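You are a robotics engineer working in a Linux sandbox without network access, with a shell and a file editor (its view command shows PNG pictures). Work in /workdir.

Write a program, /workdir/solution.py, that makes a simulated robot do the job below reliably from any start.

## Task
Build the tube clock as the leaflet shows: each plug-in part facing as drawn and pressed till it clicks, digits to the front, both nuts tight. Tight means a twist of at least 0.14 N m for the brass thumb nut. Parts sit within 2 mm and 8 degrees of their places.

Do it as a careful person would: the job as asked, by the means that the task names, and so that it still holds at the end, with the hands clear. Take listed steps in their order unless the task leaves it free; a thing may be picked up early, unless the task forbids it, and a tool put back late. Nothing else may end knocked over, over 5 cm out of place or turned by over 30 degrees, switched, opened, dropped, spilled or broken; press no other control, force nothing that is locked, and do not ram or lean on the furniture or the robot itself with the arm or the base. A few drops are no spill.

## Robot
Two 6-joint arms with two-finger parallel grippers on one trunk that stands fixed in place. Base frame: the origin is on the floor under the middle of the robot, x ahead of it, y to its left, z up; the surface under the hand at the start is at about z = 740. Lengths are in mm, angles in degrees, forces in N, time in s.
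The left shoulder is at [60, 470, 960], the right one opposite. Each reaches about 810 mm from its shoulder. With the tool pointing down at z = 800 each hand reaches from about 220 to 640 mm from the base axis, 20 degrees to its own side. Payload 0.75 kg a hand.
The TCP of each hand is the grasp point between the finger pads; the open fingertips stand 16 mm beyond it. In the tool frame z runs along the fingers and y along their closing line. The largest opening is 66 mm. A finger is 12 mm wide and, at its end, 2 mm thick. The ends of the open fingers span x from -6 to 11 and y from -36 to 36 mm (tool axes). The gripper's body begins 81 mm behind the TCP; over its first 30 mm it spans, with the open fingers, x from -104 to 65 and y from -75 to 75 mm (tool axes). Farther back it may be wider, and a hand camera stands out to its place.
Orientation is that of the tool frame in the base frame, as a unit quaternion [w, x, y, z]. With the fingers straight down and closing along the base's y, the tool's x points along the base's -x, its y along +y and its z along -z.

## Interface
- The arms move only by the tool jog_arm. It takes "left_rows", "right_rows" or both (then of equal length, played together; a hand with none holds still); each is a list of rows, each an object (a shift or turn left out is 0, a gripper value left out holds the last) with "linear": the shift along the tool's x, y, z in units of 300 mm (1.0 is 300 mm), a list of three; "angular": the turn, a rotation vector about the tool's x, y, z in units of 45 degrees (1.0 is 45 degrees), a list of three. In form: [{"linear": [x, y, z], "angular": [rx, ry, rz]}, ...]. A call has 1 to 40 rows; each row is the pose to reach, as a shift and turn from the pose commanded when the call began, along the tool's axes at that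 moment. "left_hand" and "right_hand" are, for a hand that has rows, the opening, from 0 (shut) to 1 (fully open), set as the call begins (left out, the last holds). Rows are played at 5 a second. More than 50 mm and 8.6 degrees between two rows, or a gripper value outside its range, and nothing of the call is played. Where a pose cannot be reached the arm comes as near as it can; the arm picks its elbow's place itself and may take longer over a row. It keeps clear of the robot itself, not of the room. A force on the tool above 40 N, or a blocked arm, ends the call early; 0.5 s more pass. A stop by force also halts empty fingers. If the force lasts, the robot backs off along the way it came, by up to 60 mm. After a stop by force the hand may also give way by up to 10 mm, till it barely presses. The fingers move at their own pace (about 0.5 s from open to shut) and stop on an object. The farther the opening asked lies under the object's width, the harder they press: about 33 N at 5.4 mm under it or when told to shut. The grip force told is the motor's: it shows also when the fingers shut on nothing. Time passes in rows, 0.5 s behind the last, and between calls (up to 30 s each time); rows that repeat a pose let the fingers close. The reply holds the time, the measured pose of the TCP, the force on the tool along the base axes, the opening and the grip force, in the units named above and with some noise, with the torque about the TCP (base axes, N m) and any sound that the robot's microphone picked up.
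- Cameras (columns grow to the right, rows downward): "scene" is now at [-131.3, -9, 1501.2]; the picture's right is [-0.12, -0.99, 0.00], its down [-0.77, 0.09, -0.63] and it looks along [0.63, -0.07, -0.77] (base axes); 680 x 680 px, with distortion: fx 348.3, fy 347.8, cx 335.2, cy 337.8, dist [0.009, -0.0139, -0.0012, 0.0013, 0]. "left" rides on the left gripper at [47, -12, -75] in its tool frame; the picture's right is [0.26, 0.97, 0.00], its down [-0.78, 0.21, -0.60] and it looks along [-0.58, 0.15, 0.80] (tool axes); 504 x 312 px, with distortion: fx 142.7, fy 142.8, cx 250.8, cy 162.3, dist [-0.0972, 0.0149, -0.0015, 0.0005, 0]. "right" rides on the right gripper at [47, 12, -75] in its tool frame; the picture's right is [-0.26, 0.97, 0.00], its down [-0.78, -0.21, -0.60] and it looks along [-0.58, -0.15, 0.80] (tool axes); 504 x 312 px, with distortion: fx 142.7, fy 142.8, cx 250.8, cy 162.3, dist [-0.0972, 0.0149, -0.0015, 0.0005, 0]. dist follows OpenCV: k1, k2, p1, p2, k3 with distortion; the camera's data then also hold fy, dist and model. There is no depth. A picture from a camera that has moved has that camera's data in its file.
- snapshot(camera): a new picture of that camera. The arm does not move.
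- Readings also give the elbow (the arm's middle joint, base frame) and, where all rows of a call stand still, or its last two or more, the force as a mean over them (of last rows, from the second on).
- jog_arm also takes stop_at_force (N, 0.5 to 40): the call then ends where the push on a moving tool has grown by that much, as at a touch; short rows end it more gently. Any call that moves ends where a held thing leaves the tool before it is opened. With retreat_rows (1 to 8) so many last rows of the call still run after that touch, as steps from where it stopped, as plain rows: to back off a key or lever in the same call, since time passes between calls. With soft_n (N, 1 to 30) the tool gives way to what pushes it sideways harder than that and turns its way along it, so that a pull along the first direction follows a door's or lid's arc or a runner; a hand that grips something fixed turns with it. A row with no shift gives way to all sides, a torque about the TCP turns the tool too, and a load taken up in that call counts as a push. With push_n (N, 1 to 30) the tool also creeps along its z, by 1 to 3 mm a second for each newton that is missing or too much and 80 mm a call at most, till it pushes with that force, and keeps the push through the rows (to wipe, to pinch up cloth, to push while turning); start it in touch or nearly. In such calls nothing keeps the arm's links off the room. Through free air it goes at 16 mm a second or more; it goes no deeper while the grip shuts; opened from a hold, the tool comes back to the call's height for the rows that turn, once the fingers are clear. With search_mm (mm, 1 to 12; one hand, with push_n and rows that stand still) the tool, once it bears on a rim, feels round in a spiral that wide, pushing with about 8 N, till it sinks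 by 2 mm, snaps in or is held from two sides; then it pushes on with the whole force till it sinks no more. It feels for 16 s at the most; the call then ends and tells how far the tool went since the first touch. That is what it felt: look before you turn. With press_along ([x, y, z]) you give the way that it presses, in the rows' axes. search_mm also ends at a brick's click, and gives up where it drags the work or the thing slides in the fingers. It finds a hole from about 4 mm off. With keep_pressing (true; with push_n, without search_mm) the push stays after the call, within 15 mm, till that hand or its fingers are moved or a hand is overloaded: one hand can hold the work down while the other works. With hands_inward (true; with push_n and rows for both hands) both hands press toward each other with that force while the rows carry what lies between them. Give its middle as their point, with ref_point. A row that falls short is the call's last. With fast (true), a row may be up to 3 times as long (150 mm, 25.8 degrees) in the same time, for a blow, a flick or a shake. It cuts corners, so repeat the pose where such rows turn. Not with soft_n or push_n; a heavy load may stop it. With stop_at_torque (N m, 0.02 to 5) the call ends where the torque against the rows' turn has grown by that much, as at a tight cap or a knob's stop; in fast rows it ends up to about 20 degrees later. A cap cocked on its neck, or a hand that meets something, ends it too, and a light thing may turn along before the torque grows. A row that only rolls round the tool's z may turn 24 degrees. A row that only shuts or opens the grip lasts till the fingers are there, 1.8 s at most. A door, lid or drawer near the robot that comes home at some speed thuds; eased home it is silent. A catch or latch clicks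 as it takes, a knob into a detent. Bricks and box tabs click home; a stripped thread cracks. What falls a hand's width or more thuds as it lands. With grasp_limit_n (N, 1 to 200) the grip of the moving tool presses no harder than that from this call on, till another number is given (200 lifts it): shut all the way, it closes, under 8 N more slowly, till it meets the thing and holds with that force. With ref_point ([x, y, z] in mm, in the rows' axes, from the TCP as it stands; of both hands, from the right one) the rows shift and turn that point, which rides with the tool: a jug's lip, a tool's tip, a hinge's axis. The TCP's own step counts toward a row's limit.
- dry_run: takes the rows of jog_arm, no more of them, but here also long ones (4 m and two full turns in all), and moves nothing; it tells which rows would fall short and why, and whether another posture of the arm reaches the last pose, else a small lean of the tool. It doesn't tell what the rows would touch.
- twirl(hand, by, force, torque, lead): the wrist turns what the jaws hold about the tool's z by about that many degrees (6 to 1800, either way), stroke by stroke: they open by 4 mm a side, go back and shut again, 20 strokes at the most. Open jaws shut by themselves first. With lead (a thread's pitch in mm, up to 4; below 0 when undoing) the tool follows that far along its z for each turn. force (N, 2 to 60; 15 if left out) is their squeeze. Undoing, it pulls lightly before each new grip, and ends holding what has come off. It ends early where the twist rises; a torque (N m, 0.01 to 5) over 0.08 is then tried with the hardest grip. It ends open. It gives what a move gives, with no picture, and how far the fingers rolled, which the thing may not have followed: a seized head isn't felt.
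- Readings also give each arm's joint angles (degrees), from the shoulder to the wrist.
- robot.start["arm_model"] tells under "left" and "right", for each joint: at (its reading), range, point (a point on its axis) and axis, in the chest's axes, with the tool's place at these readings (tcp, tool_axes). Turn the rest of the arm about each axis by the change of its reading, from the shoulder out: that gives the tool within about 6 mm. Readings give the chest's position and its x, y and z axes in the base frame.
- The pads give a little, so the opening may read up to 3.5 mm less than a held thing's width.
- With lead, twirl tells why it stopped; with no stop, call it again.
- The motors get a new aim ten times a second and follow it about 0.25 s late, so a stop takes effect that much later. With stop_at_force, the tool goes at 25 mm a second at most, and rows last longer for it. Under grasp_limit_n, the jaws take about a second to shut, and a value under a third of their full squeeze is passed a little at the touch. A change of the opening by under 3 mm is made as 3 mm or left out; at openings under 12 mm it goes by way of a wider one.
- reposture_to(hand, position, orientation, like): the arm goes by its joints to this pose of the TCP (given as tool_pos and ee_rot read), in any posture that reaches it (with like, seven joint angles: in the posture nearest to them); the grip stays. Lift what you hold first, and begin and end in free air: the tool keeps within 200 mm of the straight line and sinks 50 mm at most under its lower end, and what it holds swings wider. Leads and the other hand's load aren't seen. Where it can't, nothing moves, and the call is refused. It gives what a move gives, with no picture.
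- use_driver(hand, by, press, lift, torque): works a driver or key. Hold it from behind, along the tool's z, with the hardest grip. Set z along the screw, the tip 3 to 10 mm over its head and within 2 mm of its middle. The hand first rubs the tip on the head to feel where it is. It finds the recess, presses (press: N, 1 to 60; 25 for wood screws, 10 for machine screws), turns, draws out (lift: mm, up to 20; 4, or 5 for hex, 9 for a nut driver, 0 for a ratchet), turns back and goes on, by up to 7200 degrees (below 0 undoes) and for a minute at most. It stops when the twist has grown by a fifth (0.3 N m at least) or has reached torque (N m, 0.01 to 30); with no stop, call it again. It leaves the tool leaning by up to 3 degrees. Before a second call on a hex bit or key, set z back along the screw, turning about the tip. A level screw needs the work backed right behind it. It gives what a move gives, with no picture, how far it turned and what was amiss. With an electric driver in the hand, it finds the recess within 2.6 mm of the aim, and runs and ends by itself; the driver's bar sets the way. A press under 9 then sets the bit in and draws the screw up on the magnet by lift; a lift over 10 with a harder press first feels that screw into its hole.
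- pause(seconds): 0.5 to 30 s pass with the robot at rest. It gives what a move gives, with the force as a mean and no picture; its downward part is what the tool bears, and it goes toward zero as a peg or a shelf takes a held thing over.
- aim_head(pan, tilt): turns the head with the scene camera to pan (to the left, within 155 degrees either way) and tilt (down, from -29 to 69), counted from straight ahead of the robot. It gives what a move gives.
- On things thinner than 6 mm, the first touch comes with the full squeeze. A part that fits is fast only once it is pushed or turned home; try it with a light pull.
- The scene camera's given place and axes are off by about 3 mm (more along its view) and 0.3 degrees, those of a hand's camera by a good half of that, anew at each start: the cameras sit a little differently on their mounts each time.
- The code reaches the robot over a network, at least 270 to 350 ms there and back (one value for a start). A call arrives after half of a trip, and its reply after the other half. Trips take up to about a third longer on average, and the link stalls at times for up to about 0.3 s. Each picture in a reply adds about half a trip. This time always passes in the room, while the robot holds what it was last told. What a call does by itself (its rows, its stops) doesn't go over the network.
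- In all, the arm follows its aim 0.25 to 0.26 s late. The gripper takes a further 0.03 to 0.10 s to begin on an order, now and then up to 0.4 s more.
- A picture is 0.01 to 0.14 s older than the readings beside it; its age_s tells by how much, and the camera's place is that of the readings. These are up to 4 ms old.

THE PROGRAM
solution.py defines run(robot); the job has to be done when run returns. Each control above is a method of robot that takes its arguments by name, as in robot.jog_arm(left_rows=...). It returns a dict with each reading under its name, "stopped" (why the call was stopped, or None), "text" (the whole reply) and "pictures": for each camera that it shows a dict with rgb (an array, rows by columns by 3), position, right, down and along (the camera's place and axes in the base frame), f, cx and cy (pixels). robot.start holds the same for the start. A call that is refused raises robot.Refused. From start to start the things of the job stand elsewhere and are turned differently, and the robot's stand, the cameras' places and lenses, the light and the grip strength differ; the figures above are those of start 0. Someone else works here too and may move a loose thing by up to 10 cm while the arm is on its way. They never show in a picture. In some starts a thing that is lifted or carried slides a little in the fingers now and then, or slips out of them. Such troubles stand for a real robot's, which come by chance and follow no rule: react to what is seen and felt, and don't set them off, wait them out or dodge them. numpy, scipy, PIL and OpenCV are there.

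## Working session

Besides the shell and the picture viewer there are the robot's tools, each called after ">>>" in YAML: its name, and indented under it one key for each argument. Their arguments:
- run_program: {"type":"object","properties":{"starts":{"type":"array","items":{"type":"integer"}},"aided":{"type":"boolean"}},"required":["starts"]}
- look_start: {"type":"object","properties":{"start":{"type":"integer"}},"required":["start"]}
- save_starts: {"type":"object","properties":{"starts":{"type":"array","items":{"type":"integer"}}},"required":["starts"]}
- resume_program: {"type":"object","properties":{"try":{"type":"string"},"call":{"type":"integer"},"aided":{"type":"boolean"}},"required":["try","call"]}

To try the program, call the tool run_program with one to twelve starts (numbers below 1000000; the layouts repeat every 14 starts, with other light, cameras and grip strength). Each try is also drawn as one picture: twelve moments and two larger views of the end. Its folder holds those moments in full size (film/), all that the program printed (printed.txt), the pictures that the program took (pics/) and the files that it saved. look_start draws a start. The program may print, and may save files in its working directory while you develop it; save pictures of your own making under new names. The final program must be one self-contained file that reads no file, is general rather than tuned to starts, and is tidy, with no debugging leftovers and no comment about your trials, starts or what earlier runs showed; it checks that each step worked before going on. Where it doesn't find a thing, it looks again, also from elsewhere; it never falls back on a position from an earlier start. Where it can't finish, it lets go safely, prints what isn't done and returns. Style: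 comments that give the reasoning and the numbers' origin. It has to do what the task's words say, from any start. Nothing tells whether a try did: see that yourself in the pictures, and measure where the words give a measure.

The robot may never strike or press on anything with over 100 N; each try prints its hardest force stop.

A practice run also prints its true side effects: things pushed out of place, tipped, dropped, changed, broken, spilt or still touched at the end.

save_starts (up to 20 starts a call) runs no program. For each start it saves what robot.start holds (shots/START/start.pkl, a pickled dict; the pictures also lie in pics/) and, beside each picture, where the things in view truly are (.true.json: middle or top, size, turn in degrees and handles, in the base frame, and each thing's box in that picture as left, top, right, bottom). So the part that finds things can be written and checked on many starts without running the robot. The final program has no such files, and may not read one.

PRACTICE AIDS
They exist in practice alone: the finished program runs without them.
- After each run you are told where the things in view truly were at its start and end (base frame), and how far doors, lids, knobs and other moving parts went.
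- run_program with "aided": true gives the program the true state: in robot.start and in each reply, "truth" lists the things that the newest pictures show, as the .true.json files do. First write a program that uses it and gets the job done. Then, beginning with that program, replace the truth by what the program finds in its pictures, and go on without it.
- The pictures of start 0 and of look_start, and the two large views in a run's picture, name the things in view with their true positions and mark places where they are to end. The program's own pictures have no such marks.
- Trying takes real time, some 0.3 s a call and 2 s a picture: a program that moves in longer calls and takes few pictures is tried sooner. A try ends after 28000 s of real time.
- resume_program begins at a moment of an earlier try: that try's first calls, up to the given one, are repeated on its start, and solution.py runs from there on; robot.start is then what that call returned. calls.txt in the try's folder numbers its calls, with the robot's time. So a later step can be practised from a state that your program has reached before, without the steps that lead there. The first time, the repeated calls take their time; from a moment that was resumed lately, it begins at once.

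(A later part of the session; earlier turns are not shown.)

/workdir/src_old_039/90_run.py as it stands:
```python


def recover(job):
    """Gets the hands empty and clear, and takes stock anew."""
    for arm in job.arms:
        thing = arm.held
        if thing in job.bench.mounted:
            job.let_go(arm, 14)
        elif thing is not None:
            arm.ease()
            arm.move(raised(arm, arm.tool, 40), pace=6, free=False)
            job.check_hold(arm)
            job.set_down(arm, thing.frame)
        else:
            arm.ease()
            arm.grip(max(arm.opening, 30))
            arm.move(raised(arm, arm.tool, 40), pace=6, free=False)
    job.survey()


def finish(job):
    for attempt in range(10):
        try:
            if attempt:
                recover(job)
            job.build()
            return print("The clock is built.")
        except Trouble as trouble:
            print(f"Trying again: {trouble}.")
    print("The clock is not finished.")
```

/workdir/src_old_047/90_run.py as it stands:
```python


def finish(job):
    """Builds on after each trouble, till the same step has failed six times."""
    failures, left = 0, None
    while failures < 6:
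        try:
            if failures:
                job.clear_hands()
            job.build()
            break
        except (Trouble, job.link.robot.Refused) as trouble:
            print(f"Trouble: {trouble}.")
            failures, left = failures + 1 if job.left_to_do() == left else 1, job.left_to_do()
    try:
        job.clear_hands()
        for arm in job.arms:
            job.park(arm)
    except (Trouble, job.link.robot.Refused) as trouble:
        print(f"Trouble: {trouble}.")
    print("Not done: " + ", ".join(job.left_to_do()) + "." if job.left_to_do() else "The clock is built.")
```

```bash
cd /workdir; cat src/80_looking.py
```

```text
# ----------------------------------------------------------------------------
# Looking about: with the head, and closely with the hands.
# ----------------------------------------------------------------------------

# Views for calibration as (distance, spin, lean, toward); between them they work every joint.
VIEWS = [(230, 0, 0, 0), (190, 60, 0, 0), (180, 100, 25, 100), (170, 0, 30, 0), (180, -100, 25, -100),
         (170, -40, 25, 70), (170, 40, 25, -70)]
# Six patches that cover the bench; from 300 mm a hand's camera shows one whole, and sharper than the head's does.
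PATCHES, PATCH_SPAN = [np.array([x, y, TABLE]) for x in (380, 650) for y in (-425, -135, 155)], np.array([145, 155])


class Looking:
    def __init__(self, robot):
        self.link = Link(robot)
        self.arms = [Arm(self.link, side) for side in ("left", "right")]
        self.bench = Bench(self.link)
        self.anchors, self.head = [], tuple(robot.start["head pan, tilt"])

    def other(self, arm):
        return self.arms[arm is self.arms[0]]

    def nearest(self, frame):
        return min(self.arms, key=lambda arm: apart(frame, pose(arm.shoulder)))

    def ready(self):
        return [arm for arm in self.arms if len(arm.views) >= 4]

    def go(self, arm, target):
        """Moves a hand and its load through free air."""
        if self.other(arm).held is None:
            self.park(self.other(arm))
        self.fly(arm, target)

    def fly(self, arm, target):
        thing = arm.held
        load = None if thing is None else carry(arm.hold, thing.cloud())
        reply = travel(arm, target, self.bench.boxes(thing), load)
        self.check_hold(arm)
        if reply["stopped"]:
            raise Trouble(f"the {arm.side} arm was stopped: {reply['stopped']}")

    def check_hold(self, arm):
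        """No part is under 5 mm wide, and the pads give by 3.5 mm at most."""
        if arm.held is not None and (arm.opening < 1.2 or arm.emptied):
            name, arm.held = arm.held.kind.part, None
            self.bench.lost[name] = arm.tool[:3, 3]
            raise Trouble(f"the {name} is no longer in the hand")

    def park(self, arm):
        """Puts a hand beside the bench, out of the other's way and out of the head camera's view."""
        if not arm.parked:
            self.fly(arm, pose((300, np.sign(arm.shoulder[1]) * 430, 960), pointing(0)))
            arm.parked = True

    def head_pictures(self):
        """Pictures of the bench with the hands out of the way; for a second and third the head turns aside."""
        for arm in self.arms:
            self.park(arm)
        yield self.bench.picture()
        for aside in (-15, 15):
            self.link.call("aim_head", pan=self.head[0] + aside, tilt=self.head[1] - 5)
            shot = self.bench.picture()
            self.link.call("aim_head", pan=self.head[0], tilt=self.head[1])
            yield shot

    def hand_pictures(self):
        """Pictures of the bench patch by patch, each with its patch; they also show what is hidden from the head."""
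        for patch in PATCHES:
            arm = self.nearest(pose(patch))
            tool = view_pose(arm, patch, 300)
            if tool is not None:
                arm.grip(WIDEST)
                self.go(arm, tool)
                yield arm.look(), patch

    def survey(self):
        bench = self.bench
        for shot in self.head_pictures():
            if bench.find_base(shot):
                return bench.survey(shot)
        if not any(bench.find_base(shot) for shot, _ in self.hand_pictures()):
            raise Trouble("the base is not in sight")
        bench.survey(next(self.head_pictures()))

    def hunt(self, name):
        """Looks for a kind of part that the last survey lacks, first with the head and then with the hands."""
        bench = self.bench

        def shows(shot, middle, span):
            if bench.rack is None:
                bench.find_rack(shot)
            if name == "plate":
                bench.find_plate(bench.bare(shot))
            else:
                bench.find_small(bench.bare(shot), middle, span)
            return bool(bench.of_kind(name))

        if not (any(shows(shot, SMALL_BENCH, SMALL_SPAN) for shot in self.head_pictures())
                or any(shows(shot, patch, PATCH_SPAN) for shot, patch in self.hand_pictures())):
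            # The part may be among the specks that were passed over, or else at a place that was given up.
            if not bench.fixtures:
                bench.failures.clear()
            bench.fixtures = []
            raise Trouble(f"no {name} is in sight")

    def look_at(self, arm, point, room, distance, *slant):
        """A picture of a point from that far, or from as much farther as leaves the hand that room; None beyond reach."""
        for farther in range(0, 121, 20):
            tool = view_pose(arm, point, distance + farther, *slant)
            if tool is not None and room_around(carry(tool, hand_points(WIDEST)), self.bench.boxes()) > room:
                self.go(arm, tool)
                return arm.look()
        return None

    def learn_arm(self, arm, views):
        """Looks at the base from several sides, to learn how far the arm's readings are off."""
        bench = self.bench
        arm.grip(WIDEST)
        for view in views:
            # Before calibration the hand may be 20 mm from where it is read.
            shot = self.look_at(arm, carry(bench.base, 15 * Z), 35, *view)
            if shot is None:
                continue
            match = fit(shot, BASE, slide(shot, BASE, bench.base, 30, 1.5)[1], (10, 10, 10, 5, 5, 5), (3, 1.5, 0.7, 0), rounds=5)
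            if match.score < 0.75:
                continue
            if not arm.views:
                find_blur(shot, BASE, match.frame)
            arm.views.append((arm.joints.copy(), inv(shot.camera) @ match.frame, match.sure, len(self.anchors) - 1))
            arm.mount = find_mount(arm.lens, arm.brightest, arm.told_mount)
            places = calibrate(self.arms, self.anchors)
            bench.base = level(*places[-1, :2], TABLE, places[-1, 2])

    def learn_arms(self, *lessons):
        """Calibrates on the base where the head camera has just seen it, and then that camera on the arms."""
        bench, seen = self.bench, self.bench.base
        self.anchors.append((*seen[:2, 3], yaw_of(seen)))
        for arm, views in lessons:
            self.learn_arm(arm, views)
        bench.mend(bench.base[:3, 3] - seen[:3, 3])
        if any(arm not in self.ready() for arm, _ in lessons):
            raise Trouble("too few good views of the base")

    def past_hands(self, arm, shot):
        """A hand's picture without its load and without the other hand, where that holds on near by."""
        other = self.other(arm)
        if arm.held is not None:
            shot = shot.without(shot.cover(arm.held.kind.solids, arm.tool @ arm.hold))
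        if other.held is not None:
            shot = shot.without(grow(finger_mask(shot.lens, inv(other.tool) @ shot.camera, other.opening), 2))
        return shot

    def see_base(self, arm, shot):
        """Measures the base in a hand's picture."""
        bench, model, shot = self.bench, self.bench.clock(), self.past_hands(arm, shot)
        glass = [GLASS.moved(*thing.frame[:3, 3]) for thing in bench.mounted if thing.kind.name == "tube"]
        if glass:
            shot = shot.without(shot.cover(glass, bench.base, 1))
        known = upright(bench.base, TABLE)
        match = fit(shot, model, bench.base, (4, 4, 1.5, 0.5, 0.5, 3), (3, 1.2, 0), known)
        if match.score < 0.62:
            found = max((slide(shot, model, known @ level(0, 0, 0, yaw), 40, 1.5) for yaw in (0, 7, -7)), key=first_of)[1]
            match = max(match, fit(shot, model, found, (10, 10, 1.5, 0.5, 0.5, 8), (3, 1.5, 0.7, 0)), key=score_of)
        # Glare on the plate spoils the score, so a fit that stays where the base was needs less.
        if match.score < (0.35 if apart(match.frame, known) < 3 else 0.5) or match.shown < 0.08:
            raise Trouble("the base is not where it was")
        bench.move_base(match.frame)

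    def see_rack(self, arm, shot):
        """Measures the rack in a hand's picture; its tubes go with it."""
        bench, model, shot = self.bench, self.bench.stock(), self.past_hands(arm, shot)
        match = fit(shot, model, slide(shot, model, bench.rack, 10, 1.5)[1], (6, 6, 2, 0.4, 0.4, 3), (2, 1, 0))
        if match.score < 0.5:
            raise Trouble("the rack is not where it was")
        bench.move_rack(upright(match.frame, match.frame[2, 3]))

    def see_loose(self, arm, thing, span):
        """Measures a thing that lies within span of where it was last seen."""
        kind, shot, frame = thing.kind, arm.look(), thing.frame
        if kind.name == "base" or thing.perched:
            self.see_base(arm, shot)
        if kind.name == "base":
            thing.frame = upright(self.bench.base, TABLE)
            return
        spin = 0.01 if kind.round or kind.name == "tube" else 8
        if thing.perched:
            match = fit(shot, kind.visible, frame, (3, 3, 1.5, 4, 4, spin), (2, 1, 0))
            good, frame = match.score > 0.55 and match.shown > 0.3, match.frame
        elif kind.name == "tube":
            match = fit(self.only_tube(shot, thing), TUBE, frame, (4, 4, *ON_TABLE, spin), (2, 1, 0))
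            good, frame = match.score > 0.6 and match.shown > 0.3, upright(match.frame, frame[2, 3])
        elif kind.large:
            match = max((fit(shot, kind.solids, start, (4, 4, 2, 0.3, 0.3, spin), (2, 1, 0))
                         for start in (frame, slide(shot, kind.sketch, frame, span, 1.5)[1])), key=score_of)
            good, frame = match.score > 0.65 and match.shown > 0.3, upright(match.frame, match.frame[2, 3])
        else:
            turns = [0] if kind.fallen or kind.round else kind.turns if span > 10 else range(0, 360, 90)
            score, frame = recognise(shot, kind, frame, span, turns)
            good = score > 0.45
        if not good:
            self.bench.put_by(thing)
            raise Trouble(f"the {kind.name} is not where it was")
        thing.frame = frame

    def examine(self, thing):
        """Finds out from two sides how a part lies that may have fallen."""
        arm, kinds = self.nearest(thing.frame), LIES[thing.kind.part]
        arm.grip(WIDEST)
        shots = [self.look_at(arm, thing.frame[:3, 3], 15, 140, *slant) for slant in ((0, 10, 0), (60, 20, 70), (-60, 20, -70))]
        shots, offers = [shot for shot in shots if shot is not None], []
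        for kind in kinds if shots else []:
            span = 15 + kind.size[-2]
            score, frame = max((recognise(shot, kind, thing.frame, span, kind.turns, False) for shot in shots[:2]), key=first_of)
            offers.append((np.mean([recognise(shot, kind, frame, 6, [0])[0] for shot in shots]), kind, frame))
        if not offers or max(offers, key=first_of)[0] < 0.55:
            self.bench.put_by(thing)
            raise Trouble(f"no {thing.kind.part} lies there")
        _, thing.kind, thing.frame = max(offers, key=first_of)
        if thing.kind.fallen and thing.kind.round:
            # It can be rolled any way, and an arm rolls best about its own length.
            thing.frame = level(*thing.frame[:3, 3], arm.outward(thing.frame[:3, 3]))

    def only_tube(self, shot, tube):
        """Hides the other tubes from a picture, as far as they do not stand behind this one."""
        own = shot.cover([Solid((0, 0, 7), 11, 55, "glass")], tube.frame, 0)
        for thing in self.bench.of_kind("tube"):
            if thing is not tube:
                cover = shot.cover([GLASS], thing.frame, 1)
                nearer = apart(thing.frame, shot.camera) < apart(tube.frame, shot.camera)
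                shot = shot.without(cover if nearer else cover & ~own)
        return shot

    def face_tube(self, tube):
        """Measures which way a tube faces, from its stripe and its digit, till three views agree."""
        arm, yaws = self.nearest(tube.frame), []
        arm.grip(WIDEST)
        # The first view is from the robot's side; the others are from the tube's front, which tells most.
        for aside in (0, 18, -18, 0, 30, -30):
            shot = self.tube_view(arm, tube.frame, yaw_of(tube.frame) + 90 + aside if yaws else aside, 30)
            if shot is None:
                continue
            if tube.racked:
                self.see_rack(arm, shot)
            else:
                tube.frame = fit(shot, LOOSE_TUBE[:1] + TUBE_SKETCH, tube.frame, (4, 4, *ON_TABLE, 0.01), (3, 1.5, 0)).frame
            shot = self.only_tube(shot, tube)
            rough = max((fit(shot, TUBE, tube.frame @ level(0, 0, 0, yaw), (1, 1, *ON_TABLE, 8), (0.5,), rounds=2, judged=0.5)
                         for yaw in (range(-45, 46, 15) if len(yaws) > 1 else range(0, 360, 15))), key=score_of)
            match = max((fit(shot, TUBE, rough.frame @ level(0, 0, 0, yaw), (1, 1, *ON_TABLE, 15), (1, 0, 0))
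                         for yaw in (0, -8, 8)), key=score_of)
            if match.score < 0.5:
                continue
            tube.frame = upright(match.frame, tube.frame[2, 3])
            yaws.append(yaw_of(match.frame))
            offsets = wrap(np.array(yaws) - yaws[-1])
            near = offsets[np.abs(offsets) < 4]
            if len(near) >= 3 or (len(near) == 2 and len(yaws) >= 4):
                tube.frame = tube.frame @ level(0, 0, 0, near.mean())
                return
        self.bench.put_by(tube)
        raise Trouble("no clear view of a tube")

    def see_facing(self, tube):
        """Measures how far a mounted tube is turned from the front, by the stripe that shows under the plate."""
        bench, angles = self.bench, []
        arm = self.nearest(bench.base @ tube.frame)
        arm.grip(WIDEST)
        for aside in (0, 10, -10, 0, 20, -20):
            shot = self.tube_view(arm, bench.base @ tube.frame, yaw_of(bench.base) + 90 + aside, 55)
            if shot is None:
                continue
            self.see_base(arm, shot)
            angle = stripe_angle(shot.without(shot.cover([PLATE_FRONT], bench.base, 1)), bench.base @ tube.frame)
            angles += [] if angle is None else [angle]
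            # One view is good to 3 degrees, which settles it for a tube that looks right.
            if len(angles) == 3 or (len(angles) == 1 and abs(angles[0]) < 3):
                return float(np.median(angles))
        raise Trouble("no clear view of a tube's stripe")

    def tube_view(self, arm, frame, heading, lean):
        """A picture of a tube along that heading, or nearly, from as near as the other tubes allow; None beyond reach."""
        for turned in (0, -15, 15, -30, 30, -50, 50):
            axes = pointing(heading + turned, lean)
            for distance in range(130, 200, 8):
                sight = np.array([-0.3, -np.sign(arm.mount[1, 3]) * 0.08, 0.95]) * distance
                tool = pose(carry(frame, 25 * Z) - axes @ (sight + arm.mount[:3, 3]), axes)
                if arm.leeway(tool) > 2 and room_around(carry(tool, hand_points(WIDEST)), self.bench.boxes()) > 10:
                    self.go(arm, tool)
                    return arm.look()
        return None

    def see_gripped(self, arm):
        """Measures a thing that the pads have closed on, while it still stands and its height is known."""
        shot, kind = arm.look(), arm.held.kind
        doubt = (1.5, 1.5, 0.2, 0.3, 0.3, 0.01 if kind.round or kind.name == "tube" else 2)
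        match = fit(shot, kind.visible, arm.tool @ arm.hold, doubt, (2, 1, 0))
        if match.score > 0.6:
            arm.hold = inv(arm.tool) @ match.frame
        arm.taken, arm.pushed = arm.hold, False

    def see_held(self, arm, shot):
        """Measures how the held thing sits in the fingers.

        The pads fix it across them.  By its weight it slides down or swings; after a push it may be anywhere along them.
        """
        kind, pivot = arm.held.kind, pose(arm.grasp.pivot)
        solids = [solid.moved(*-arm.grasp.pivot) for solid in kind.visible]
        shot = Shot(shot.image, shot.lens, arm.mount, shot.hidden)
        doubt = (1.5, 1.5, 2, 2, 5, 1.5) if kind.large else (1.5 if arm.pushed else 0.4, 0.3, 2, 0.5, 3, 0.5)
        match = fit(shot, solids, arm.hold @ pivot, doubt, (2, 1, 0), arm.taken @ pivot)
        if match.score < 0.55:
            starts = [nudged(arm.taken @ pivot, (0, 0, sunk, 0, swing, 0)) for sunk in (0, 4) for swing in (-16, -8, 0, 8, 16)]
            slid = max((fit(shot, solids, start, (1.5, 0.3, 2, 0.5, 5, 0.5), (2, 1, 0)) for start in starts), key=score_of)
            match = slid if slid.score > match.score + 0.12 else match
        hold = match.frame @ inv(pivot)
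        middles = [shot.pixels(carry(frame, Z * kind.size[-1] / 2)) for frame in (hold, arm.taken)]
        if match.score > 0.55:
            # Against the busy board a small part is only good to a pixel, so less than that is no slide.
            arm.hold = hold if kind.large or norm(np.subtract(*middles)) > 1.0 else arm.taken
        return match.score

    def see_both(self, arm, holder):
        """Measures the held thing and the base or the rack in one picture, so that the arm's errors cancel."""
        self.check_hold(arm)
        shot = arm.look()
        # A hole hides a tube's foot, and the rest of it would pass for a tube that has swung.
        if not (arm.pushed and arm.held.kind.name == "tube"):
            self.see_held(arm, shot)
        (self.see_base if holder == "base" else self.see_rack)(arm, shot)

    def see_mounted(self, arm, thing):
        """Measures a part on the base.  Gives the fit's score and the part's pose there."""
        shot, kind = arm.look(), thing.kind
        self.see_base(arm, shot)
        shot = Shot(shot.image, shot.lens, inv(self.bench.base) @ shot.camera, shot.hidden)
        match = fit(shot, kind.solids, thing.frame, (2, 2, 2, 1, 1, 0.01 if kind.round else 4), (1.5, 0.7, 0))
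        return match.score, match.frame
```

```bash
cd /workdir; cat src/82_handling.py
```

```text
# ----------------------------------------------------------------------------
# Handling: taking, letting down into openings, and letting go.
# ----------------------------------------------------------------------------

# Where a part is aimed in one try after another, in units of its play: twice at the middle, then round it.
PECKS = 1.4 * np.array([(0, 0), (0, 0), (1, 0), (-1, 0), (0, 1), (0, -1), (0, 0), (2, 0), (-2, 0), (1, 1), (-1, -1),
                        (1, -1), (-1, 1), (0, 0)])
# A move toward a part stops at this force: three times what feeling the table takes, and above the joints' friction.
GENTLE = 22


class Mouth:
    """An opening or a stud of the base or the rack, as the pose there of a part whose foot just meets it."""

    def __init__(self, bench, holder, seat, height, play):
        self.bench, self.holder, self.play = bench, holder, play
        self.place, self.aside = pose((*seat[:2, 3], height), seat), (0, 0)

    @property
    def frame(self):
        return getattr(self.bench, self.holder) @ shifted(self.place, (*self.aside, 0))

    def tool(self, arm, above):
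        return shifted(self.frame, above * Z) @ inv(arm.hold)

    def feet(self, arm, tool):
        return carry(inv(self.frame) @ tool @ arm.hold, arm.held.kind.feet) - arm.held.kind.feet

    def depth(self, arm):
        """How far the held part is in; the plate counts by the hole that is held up most."""
        return -self.feet(arm, arm.tool)[:, 2].max()


class Handling(Looking):
    def take(self, thing, goals, rough=False):
        """Takes a thing with a grip that serves for one of the goals.  Gives the arm and that goal, or None."""
        for _ in range(4):
            choice = plan(self.ready(), thing, goals, self.bench.boxes(thing), rough, self.bench.misses(thing))
            if choice is None:
                return None
            arm, grip, goal = choice
            if self.approach(arm, thing, grip):
                try:
                    self.close_on(arm, thing, grip)
                except Trouble:
                    self.bench.put_by(thing)
                    raise
                arm.move(raised(arm, arm.tool, 15), pace=5, free=False)
                arm.move(raised(arm, arm.tool, 15), pace=8)
                self.check_hold(arm)
                return arm, goal
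        raise Trouble(f"no steady view of the {thing.kind.name}")

    def approach(self, arm, thing, grip):
        """Brings the open fingers over a thing, looking twice.  Tells whether the grip still serves."""
        planned = thing.frame
        # The last look is taken with the fingertips just above the thing.
        close = pose(Z * (6 + thing.kind.size[-1] - carry(grip.tool, TIP)[2]) / grip.tool[2, 2])
        arm.grip(grip.opening)
        self.go(arm, thing.frame @ grip.tool @ pose(-50 * Z))
        for span in (30, 8):
            self.see_loose(arm, thing, span)
            tool = thing.frame @ grip.tool
            if (abs(gap(thing.frame, planned)[5]) > 12 or arm.leeway(tool) < 0
                    or room_cost(tool, grip.opening, self.bench.boxes(thing), 0) == np.inf):
                return False
            arm.settle(tool @ close, 1.2, 1 if span > 8 else 2)
        return True

    def feel_table(self, arm, thing, grip):
        """Lets the open fingertips down on the table beside a part.

        Far from the base the arm's height is some 3 mm off, and the pictures' error lies along their line of sight.
        """
        tool, sight = thing.frame @ grip.tool, thing.frame[:3, 3] - (arm.tool @ arm.mount)[:3, 3]
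        below = shifted(tool, Z * (thing.frame[2, 3] - 6 - carry(tool, PAD)[:, 2].min()))
        arm.move(tool, below, pace=4, free=False, stop_at_force=GENTLE)
        felt = carry(arm.tool, PAD)[:, 2].min() - thing.frame[2, 3]
        if felt > 6:
            raise Trouble(f"a finger has come down on something beside the {thing.kind.name}")
        thing.frame = shifted(thing.frame, sight * np.clip(felt, -5, 4) / sight[2])

    def close_on(self, arm, thing, grip):
        name = thing.kind.name
        if not (thing.kind.large or name == "tube" or thing.perched):
            self.feel_table(arm, thing, grip)
        tool = thing.frame @ grip.tool
        arm.move(tool, pace=4, free=False, stop_at_force=GENTLE)
        # Closing shakes the joints loose and the hand may sink, which matters where the pads have only 4 mm to hold.
        for attempt in range(4):
            if attempt:
                arm.grip(grip.opening)
            arm.settle(tool, 0.9, 3, height=1.5)
            before = arm.tool
            arm.grip(0)
            if max(abs(frame[2, 3] - tool[2, 3]) for frame in (before, arm.tool)) < (2.5 if name in DEEP_GRIPS else 1.2):
                break
        # The pads give by 3.5 mm at most.
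        if not -4.5 < arm.opening - grip.width < 2:
            self.let_go(arm, max(grip.opening - arm.opening, 3))
            raise Trouble(f"the {name} is not square between the fingers")
        arm.held, arm.grasp, arm.emptied, arm.hold = thing, grip, False, inv(arm.tool) @ thing.frame
        # The pads have drawn the thing to their middle.
        arm.hold[1, 3] = inv(grip.tool)[1, 3]
        if thing in self.bench.loose:
            self.bench.loose.remove(thing)
        thing.racked = False
        self.see_gripped(arm)

    def let_go(self, arm, gape=8):
        arm.ease()
        arm.grip(min(arm.opening + gape, WIDEST))
        arm.held = None
        arm.move(arm.tool @ pose(-14 * Z), pace=4, free=False)
        arm.move(arm.tool @ pose(-36 * Z), pace=12)

    def hover(self, arm, mouth):
        """Brings the held part just over a mouth."""
        self.go(arm, mouth.tool(arm, 25))
        for above in (8, 3.5):
            self.see_both(arm, mouth.holder)
            arm.move(mouth.tool(arm, above), pace=6)

    def lift_off(self, arm, mouth):
        if mouth.depth(arm) > -1.2:
            arm.ease()
            arm.move(shifted(arm.tool, Z * (mouth.depth(arm) + 3.5)), pace=3, free=False)

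    def pecks(self, arm, mouth):
        """Shifts a mouth's aim from try to try, with a new picture before every other one."""
        for count, aside in enumerate(PECKS):
            if count and count % 2 == 0:
                self.lift_off(arm, mouth)
                self.see_both(arm, mouth.holder)
            mouth.aside = aside * mouth.play
            yield count
        raise Trouble(f"the {arm.held.kind.name} does not go into its place")

    def land(self, arm, mouth, depth):
        """Lets the held part down by that depth below a mouth.  Gives how far it got.

        The joints stick and slip by a millimetre, so the hand tries poses in the air till one of them is right.
        """
        self.lift_off(arm, mouth)
        for tries in range(14):
            above = -mouth.depth(arm)
            miss = np.linalg.norm(mouth.feet(arm, arm.tool_at(arm.dipped(arm.joints, above)))[:, :2], axis=1).max()
            if miss < mouth.play * (1 + 0.08 * tries) and 1.2 < above < 6:
                break
            goal = arm.joints_for(mouth.tool(arm, 0))
            arm.follow([arm.dipped(goal, -above if 2 < above < 5 else -3.5)], free=above > 1.2)
        self.check_hold(arm)
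        arm.dip(depth - mouth.depth(arm))
        arm.pushed = True
        return mouth.depth(arm)

    def lower(self, arm, mouth, depth):
        """Takes the held part on down by steps, as long as it follows.  A step that is blocked pushes with 7 N."""
        while mouth.depth(arm) < depth - 1.5:
            goal = min(mouth.depth(arm) + 7, depth + 1)
            arm.move(mouth.tool(arm, -goal), pace=3, free=False)
            self.check_hold(arm)
            if goal > depth or mouth.depth(arm) < goal - 4:
                break

    def insert(self, arm, mouth, depth):
        """Takes the held part into a hole or over a stud, and on to that depth."""
        self.hover(arm, mouth)
        for _ in self.pecks(arm, mouth):
            if self.land(arm, mouth, 4) > 1.5:
                self.lower(arm, mouth, min(depth, 6.5))
                # A part that stands on the edge may have slid up in the fingers instead.
                self.see_both(arm, mouth.holder)
                if mouth.depth(arm) > min(0.5 * depth, 3.2):
                    return self.lower(arm, mouth, depth)

    def set_down(self, arm, goal):
        """Lowers the held thing on to a level place, 3 mm farther than it should go, or a tube into the rack."""
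        bench, thing = self.bench, arm.held
        racked = thing.kind.name == "tube" and apart(goal, bench.rack) < 60
        if racked:
            mouth = Mouth(bench, "rack", inv(bench.rack) @ goal, RACK_TOP, 0.5)
            self.insert(arm, mouth, RACK_TOP - RACK_FLOOR)
            goal = shifted(mouth.frame, Z * (RACK_FLOOR - RACK_TOP))
        else:
            self.go(arm, shifted(goal @ inv(arm.hold), 18 * Z))
            arm.settle(shifted(goal @ inv(arm.hold), 14 * Z), 1.0, 2)
            self.check_hold(arm)
            arm.move(shifted(goal @ inv(arm.hold), -3 * Z), pace=3, free=False)
        middle = arm.tool @ arm.hold @ pose(Z * thing.kind.size[-1] / 2)
        thing.frame, thing.racked = upright(middle, TABLE if thing.kind.fallen else goal[2, 3]), racked
        if tilt_of(goal) > 30:
            thing.kind = KINDS[thing.kind.part]
        if thing.kind.name == "base":
            bench.base = thing.frame
        else:
            bench.loose.append(thing)
        self.let_go(arm, 14)

    def spare_places(self, thing, avoid):
        """Goals for a part: on the open table with room round them and within easy reach, or the rack's free holes."""
        bench = self.bench
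        if thing.kind.name == "tube":
            holes = [bench.rack @ level(x, y, RACK_FLOOR) for x, y in HOLES]
            return [(0.02 * apart(hole, pose(self.nearest(hole).shoulder)), hole @ level(0, 0, 0, yaw)) for hole in holes
                    for yaw in ALL_ROUND if all(apart(hole, other.frame) > 15 for other in bench.loose if other is not thing)]
        boxes = bench.boxes(thing) + [(avoid, (130, 55, 20))] + [(pose(place), (12, 10)) for place in bench.clutter]
        places = [np.array([x, y, TABLE]) for x in range(290, 521, 25) for y in range(-375, 276, 25)]
        places = [place for place in places if room_around(place[None] + 5 * Z, boxes) > 38
                  and min(norm((place - arm.shoulder)[:2]) for arm in self.ready()) < 540]
        places.sort(key=lambda place: norm(place - thing.frame[:3, 3]))
        goals = [(0.01 * norm(place - thing.frame[:3, 3]), level(*place, yaw)) for place in places[:12] for yaw in ALL_ROUND[::2]]
        if thing.kind.fallen:
            # It has to be rolled on from there.
            tool = rolling_grip(thing.kind, 45).tool
            goals = [(cost + min(30, *(reach_cost(arm, goal @ tool) + room_cost(goal @ tool, 40, boxes) for arm in self.ready())), goal)
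                     for cost, goal in goals]
        return goals

    def shift(self, thing, avoid):
        """Takes a part to a free place where it is easy to get at."""
        taken = self.take(thing, self.spare_places(thing, avoid), rough=True)
        if taken is None:
            self.bench.put_by(thing)
            raise Trouble(f"the {thing.kind.name} is out of reach")
        self.set_down(*taken)

    def stand_up(self, thing):
        """Gets a part that may have fallen back on its foot, by quarter turns.

        Low over the table the hand leans through 85 degrees at the most, and the part tips on by itself.
        """
        for _ in range(7):
            self.examine(thing)
            if not thing.kind.fallen:
                return
            angles = [90] if thing.kind.part == "tube" else [85, 80, 75, 70]
            taken = self.take(thing, [(cost + 90 - angle, goal @ rolled(thing.kind, angle))
                                      for cost, goal in self.spare_places(thing, self.bench.base) for angle in angles])
            if taken is None:
                self.shift(thing, self.bench.base)
            else:
                self.set_down(*taken)
        raise Trouble(f"the {thing.kind.part} does not stand up")

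    def put_back(self, arm):
        """Sets the held thing down on a free place, or else where it came from."""
        bench, thing = self.bench, arm.held
        if thing.kind.name != "base":
            shot = next(self.head_pictures())
            bench.find_base(shot)
            bench.find_rack(shot)
        goals, boxes = [] if thing.kind.large else self.spare_places(thing, bench.base), bench.boxes(thing)
        goals = [(cost + reach_cost(arm, goal @ inv(arm.hold), 20), goal) for cost, goal in goals + [(20, thing.frame)]]
        goals = [(cost + room_cost(goal @ inv(arm.hold), arm.opening + 14, boxes, 0), goal)
                 for cost, goal in sorted(goals, key=first_of)[:30] if cost < np.inf]
        self.set_down(arm, min(goals + [(1e3, thing.frame)], key=first_of)[1])

    def clear_hands(self):
        """Gets both hands empty and up from the work."""
        for arm in self.arms:
            if arm.held in self.bench.mounted:
                self.let_go(arm, 14)
            elif not arm.parked:
                arm.ease()
                arm.move(raised(arm, arm.tool, 40), pace=6, free=False)
            self.check_hold(arm)
            if arm.held is not None:
                self.put_back(arm)
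```

```bash
cd /workdir; cat src/85_steps.py src/90_run.py
```

```text
# ----------------------------------------------------------------------------
# The job.
# ----------------------------------------------------------------------------

# Where the base is built on: across the robot, digits toward it, near enough for both arms to reach all of it.
WORK_PLACE = level(300, -20, TABLE, -90)
# How nearly a part is aimed: about the play between it and its socket, hole or stud.
PLAY = {"sleeve": 0.6, "plate": 0.45, "nut": 0.6, "tube": 0.8}
# The torques at which tightening strokes stop.  The reading is some 0.03 N m unsure, so it takes two stops well
# over the 0.14 N m asked for; a weak grip slips on the knurl at about 0.2.
TORQUES = (0.2, 0.2, 0.2, 0.2, 0.18, 0.18, 0.17, 0.17)


class Job(Handling):
    def prepare(self):
        """Calibrates the arms and brings the base to where both can work on it."""
        first = self.nearest(self.bench.base)
        if first not in self.ready():
            self.learn_arms((first, VIEWS))
        off = gap(self.bench.base, WORK_PLACE)
        if norm(off[:2]) > 90 or abs(off[5]) > 12 or self.in_the_way(self.bench.base):
            self.place_base()
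            self.survey()
        self.learn_arms(*((arm, VIEWS[3:6] if arm in self.ready() else VIEWS) for arm in (first, self.other(first))))

    def in_the_way(self, place):
        """The things that would leave a finger no room beside a base at that place."""
        return [thing for thing in self.bench.loose
                if room_around(carry(thing.frame, thing.cloud()), [(place, (110, 35, 50))]) < 18]

    def place_base(self):
        bench, hemmed_in = self.bench, self.in_the_way(self.bench.base)

        def cost(place):
            off = gap(place, WORK_PLACE)
            return 0.2 * abs(off[0]) + 0.15 * abs(off[1]) + 0.2 * abs(off[5]) + sum(
                100 if thing in hemmed_in or thing.racked or thing.kind.large else 12 for thing in self.in_the_way(place))

        place = min((nudged(WORK_PLACE, (x, y, 0, 0, 0, yaw)) for x in range(0, 61, 15) for y in range(-40, 61, 20)
                     for yaw in (0, -10, 10)), key=cost)
        for thing in self.in_the_way(place):
            if thing not in hemmed_in:
                self.check_lie(thing)
                self.shift(thing, place)
        taken = self.take(Thing(KINDS["base"], upright(bench.base, TABLE)), [(0, place)])
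        if taken is None:
            raise Trouble("the base is out of reach")
        self.see_held(taken[0], taken[0].look())
        self.set_down(*taken)

    def check_lie(self, thing):
        if thing.kind.part in self.bench.lost and not (thing.kind.large or thing.racked or thing.perched):
            self.stand_up(thing)

    def fetch(self, name):
        """Takes up a part of this kind.  Gives the arm and the part's pose on the base."""
        bench = self.bench
        if not bench.of_kind(name):
            self.hunt(name)
        # The near row of tubes goes first, as it hides the far one.
        thing = min(bench.of_kind(name), key=lambda thing: (not thing.perched, thing.racked, bench.misses(thing), thing.frame[0, 3]))
        self.check_lie(thing)
        for _ in range(3):
            if name == "tube" and not thing.perched:
                self.face_tube(thing)
            base = upright(bench.base, TABLE)
            taken = self.take(thing, [(self.seat_cost(name, seat), base @ seat @ level(0, 0, 0, yaw))
                                      for seat in bench.wanted(name) for yaw in (ALL_ROUND if thing.kind.round else [0])])
            if taken is not None:
                return taken[0], inv(base) @ taken[1]
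            self.shift(thing, base)
        raise Trouble(f"no grip for the {name}")

    def seat_cost(self, name, seat):
        """A tube's seat beside another tube suits few grips, so it is filled as soon as one does."""
        beside = any(thing.kind.name == "tube" and apart(thing.frame, seat) < 30 for thing in self.bench.mounted)
        return 4.0 if name == "tube" and not beside else 0.0

    def book(self, thing, seat, height):
        thing.frame = pose((*seat[:2, 3], height))
        self.bench.mounted.append(thing)

    def push_home(self, arm, forces):
        """Presses harder and harder till the click."""
        for force in forces:
            if not self.link.latched:
                arm.press(-Z * force, TIP)

    def set_module(self, arm, seat):
        """Sets a module into its socket, where it stands 2 mm lower than on the rim."""
        socket = Mouth(self.bench, "base", seat, RIM, 0.4)
        rim = Mouth(self.bench, "base", shifted(seat, (-2.5 * np.sign(seat[0, 3] - 10), 2.5, 0)), RIM, 1.0)
        self.hover(arm, rim)
        # Pictures leave the module's height in doubt along their line of sight, so it is felt on the rim first.
        higher = np.clip(self.land(arm, rim, 4), -2.5, 3.0)
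        frame = arm.tool @ arm.hold
        sight = frame[:3, 3] - (arm.tool @ arm.mount)[:3, 3]
        arm.hold = arm.taken = inv(arm.tool) @ shifted(frame, sight * higher / sight[2])
        for _ in self.pecks(arm, socket):
            self.land(arm, socket, 3)
            # The socket rubs; more than 5 N would tip a module that stands on the rim.
            arm.press(-4 * Z, TIP)
            # Fingertips that end low on the module meet the rim before it is down.
            if socket.depth(arm) > np.clip(carry(inv(arm.hold), PAD)[:, 2].min() - 0.8, 0.8, 1.5):
                return

    def set_tube(self, arm, seat):
        """Takes a tube through its hole in the plate and into the ring under that."""
        self.insert(arm, Mouth(self.bench, "base", seat, PLATE_TOP, PLAY["tube"]), PLATE_TOP - RIM)
        ring = Mouth(self.bench, "base", seat, RING_TOP, 0.5)
        for count in self.pecks(arm, ring):
            if count:
                self.land(arm, ring, 4)
            arm.press(-8 * Z, TIP)
            if ring.depth(arm) > 2.3:
                return

    def plug_in(self, arm, seat):
        """Sets a module or a tube into its socket and presses it till it clicks."""
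        bench, thing, self.link.latched = self.bench, arm.held, False
        tube = thing.kind.name == "tube"
        (self.set_tube if tube else self.set_module)(arm, seat)
        self.push_home(arm, (16, 21) if tube else (10,))
        thing.frame = bench.base @ shifted(seat, Z)
        bench.loose.append(thing)
        self.let_go(arm)
        if not self.link.latched:
            # The fingers cannot follow a module into its socket, so the last push comes from above.
            self.press_on(carry(seat, Z * thing.kind.size[-1]), (8, 15, 21, 28))
        if not self.link.latched:
            raise Trouble(f"the {thing.kind.name} does not click home")
        bench.loose.remove(thing)
        self.book(thing, seat, SEATED)

    def press_on(self, point, forces):
        """Presses on a point of the clock with the shut fingers upright; leaning ones would press with a corner."""
        bench = self.bench
        arm = self.nearest(bench.base @ pose(point))
        grip = max((Grip(point[:2], pointing(heading), point[2], point[2] + 3, 0, 0, 0).tool for heading in (0, 180)),
                   key=lambda grip: grip[:3, 0] @ (inv(bench.base) @ arm.tool)[:3, 0])
        arm.grip(0)
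        self.go(arm, shifted(bench.base @ grip, 25 * Z))
        self.see_base(arm, arm.look())
        arm.move(shifted(bench.base @ grip, 8 * Z), pace=10)
        arm.settle(shifted(bench.base @ grip, 6 * Z), 0.8, 3)
        arm.move(shifted(bench.base @ grip, -2 * Z), pace=3, free=False)
        self.push_home(arm, forces)
        arm.ease()
        arm.move(arm.tool @ pose(-40 * Z), pace=8, free=False)

    def slip_on(self, arm, seat):
        """Lets a sleeve, the plate or a nut down over the studs.  A nut stops where its thread begins."""
        thing = arm.held
        rest = NUT_LOOSE if thing.kind.name == "nut" else seat[2, 3]
        self.insert(arm, Mouth(self.bench, "base", seat, STUD, PLAY[thing.kind.name]), STUD - rest)
        self.book(thing, seat, rest)
        self.let_go(arm, 16)

    def bed_plate(self, arm, plate):
        """The plate may hang askew on a stud; a light push beside that stud lets it drop."""
        for _ in range(3):
            holes = carry(self.see_mounted(arm, plate)[1], plate.kind.feet)
            high = holes[holes[:, 2].argmax()]
            if high[2] < PLATE_SEAT + 2.5:
                return
            self.link.latched = False
            self.press_on(np.array([0.85 * high[0], 12, PLATE_TOP]), (3,))
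        raise Trouble("the plate does not lie flat on the sleeves")

    def mount(self, name):
        arm, seat = self.fetch(name)
        thing = arm.held
        if name in PLUGS or name == "tube":
            self.plug_in(arm, seat)
        else:
            self.slip_on(arm, seat)
        if name == "plate":
            self.bed_plate(arm, thing)
        print(f"{name}: in place")

    def mounted(self, name):
        return [thing for thing in self.bench.mounted if thing.kind.name == name]

    def grip_mounted(self, thing, grip):
        """Grips a part of the clock; grip is the tool's pose from that part's foot.  Gives the arm."""
        bench, width = self.bench, 2 * thing.kind.size[0]
        arm = self.nearest(bench.base @ thing.frame)
        if apart(arm.tool, bench.base @ thing.frame @ grip) > 20 or arm.tool[2, 3] > (bench.base @ thing.frame @ grip)[2, 3] + 10:
            arm.grip(width + 13)
            above = 12 + thing.kind.size[-1] - carry(grip, TIP)[2]
            self.go(arm, bench.base @ thing.frame @ grip @ pose(-above * Z))
        else:
            arm.move(shifted(bench.base @ thing.frame @ grip, 4 * Z))
        self.see_base(arm, arm.look())
        arm.move(bench.base @ thing.frame @ grip, pace=4, free=False, stop_at_force=GENTLE)
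        arm.settle(bench.base @ thing.frame @ grip, 0.8, 2)
        arm.grip(0)
        if not -4.5 < arm.opening - width < 1.5:
            if arm.opening < 10 and thing.kind.name == "nut" and not thing.snug:
                bench.mounted.remove(thing)
                bench.lost["nut"] = arm.tool[:3, 3]
            self.let_go(arm, width + 13 - arm.opening)
            raise Trouble(f"the {thing.kind.name} is not between the fingers")
        arm.held, arm.emptied, arm.hold = thing, False, inv(grip)
        return arm

    def grip_nut(self, nut, spin, aside=0.0):
        """Grips a nut from straight above at a spin of the wrist, so many mm off the wrist's axis."""
        at = self.bench.base @ nut.frame
        arm = self.nearest(at)
        return self.grip_mounted(nut, pose(19 * Z, pointing(arm.outward(at[:3, 3]) - spin - yaw_of(at)))
                                 @ pose((arm.bend[0, 3] - aside, arm.bend[1, 3], 0)))

    def loosen_grip(self, arm):
        arm.ease()
        arm.grip(34)
        arm.held = None

    def run_down(self, nut):
        """Turns a nut down by strokes of the wrist till it meets the plate.  A stroke fills one call's 40 rows."""
        for _ in range(12):
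            arm = self.grip_nut(nut, -150)
            stroke = [arm.joints + angle * WRIST for angle in np.arange(1, 40) * 7.7]
            nut.snug = "torque" in str(arm.follow(stroke, hold=0, free=False, stop_at_torque=0.06)["stopped"])
            self.loosen_grip(arm)
            # The thread's pitch is 0.75 mm.
            nut.frame[2, 3] = max(nut.frame[2, 3] - 0.75 * (arm.joints[5] - stroke[0][5]) / 360, NUT_SEAT)
            if nut.snug:
                return arm.move(arm.tool @ pose(-40 * Z), pace=8)
        raise Trouble("the nut does not come down")

    def tighten(self, nut):
        """Tightens a nut while the other hand holds the clock by the other one; the base alone turns at 0.16 N m."""
        far_nut = next(other for other in self.mounted("nut") if other is not nut)
        place, far = (self.bench.base @ thing.frame for thing in (nut, far_nut))
        heading = heading_of((place - far)[:3, 3])
        # The helping hand leans away from the working one.
        helper = self.grip_mounted(far_nut, Grip((0, 0), pointing(heading - yaw_of(far), 35), 2.5, 13, 0, 0, 0).tool)
        # The hand's short side, the camera's, faces the other hand as far as the wrist's range allows.
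        spin = np.clip(wrap(self.nearest(place).outward(place[:3, 3]) - heading) - 40, -165, 85)
        reached = []
        for torque in TORQUES:
            arm = self.grip_nut(nut, spin, 1.5)
            stroke = [arm.order + angle * WRIST for angle in np.arange(1, 40) * 1.5]
            if "torque" in str(arm.play(stroke, stop_at_torque=torque)["stopped"]):
                reached.append(torque)
            self.loosen_grip(arm)
            if len(reached) == 2:
                break
        self.let_go(arm, 0)
        self.let_go(helper, 14)
        nut.snug = nut.done = len(reached) == 2
        if not nut.done:
            raise Trouble("the nut does not get tight")
        nut.frame[2, 3] = NUT_SEAT
        print(f"nut: tight at {min(reached)} N m")

    def align_tube(self, tube):
        """A tube that has turned a little in the fingers still clicks home; it is twisted to the front and pressed again.

        It is held from front and back, where its neighbours leave room.
        """
        for _ in range(4):
            error = self.see_facing(tube)
            if abs(error) < 4.5 and self.link.latched:
                tube.done = True
                return print(f"tube: {abs(error):.0f} degrees from the front")
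            at = self.bench.base @ tube.frame
            arm = self.grip_mounted(tube, max((pose(61 * Z, pointing(heading + error / 2)) for heading in (0, 180)),
                                              key=lambda grip: self.nearest(at).leeway(at @ grip)))
            arm.play([arm.order + WRIST * error * min(step / 5, 1) for step in range(1, 8)])
            self.push_home(arm, (10, 16, 21))
            self.let_go(arm)
        raise Trouble("a tube does not come to face the front")

    def build(self):
        """Does what is left of the leaflet's steps, in their order."""
        self.survey()
        if len(self.ready()) < 2:
            self.prepare()
        for name, _ in STEPS:
            while True:
                # A nut is run down at once, as it lies loose on its stud.
                for nut in self.mounted("nut"):
                    if not nut.snug:
                        self.run_down(nut)
                if not self.bench.wanted(name):
                    break
                self.mount(name)
            for thing in self.mounted(name):
                if name in ("nut", "tube") and not thing.done and thing.tries < 3:
                    thing.tries += 1
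                    (self.tighten if name == "nut" else self.align_tube)(thing)
        for arm in self.arms:
            self.park(arm)

    def left_to_do(self):
        left = [f"{len(self.bench.wanted(name))} x {name}" for name, _ in STEPS if self.bench.wanted(name)]
        return left + [step for name, step in (("nut", "tightening a nut"), ("tube", "turning a tube to the front"))
                       for thing in self.mounted(name) if not thing.done]


def finish(job):
    """Builds on after each trouble, till the same step has failed twelve times."""
    failures, left = 0, None
    while failures < 12:
        try:
            if failures:
                job.clear_hands()
            job.build()
            break
        except (Trouble, job.link.robot.Refused) as trouble:
            print(f"Trouble: {trouble}.")
            failures, left = failures + 1 if job.left_to_do() == left else 1, job.left_to_do()
    try:
        job.clear_hands()
        for arm in job.arms:
            job.park(arm)
    except (Trouble, job.link.robot.Refused) as trouble:
        print(f"Trouble: {trouble}.")
    print("Not done: " + ", ".join(job.left_to_do()) + "." if job.left_to_do() else "The clock is built.")
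```

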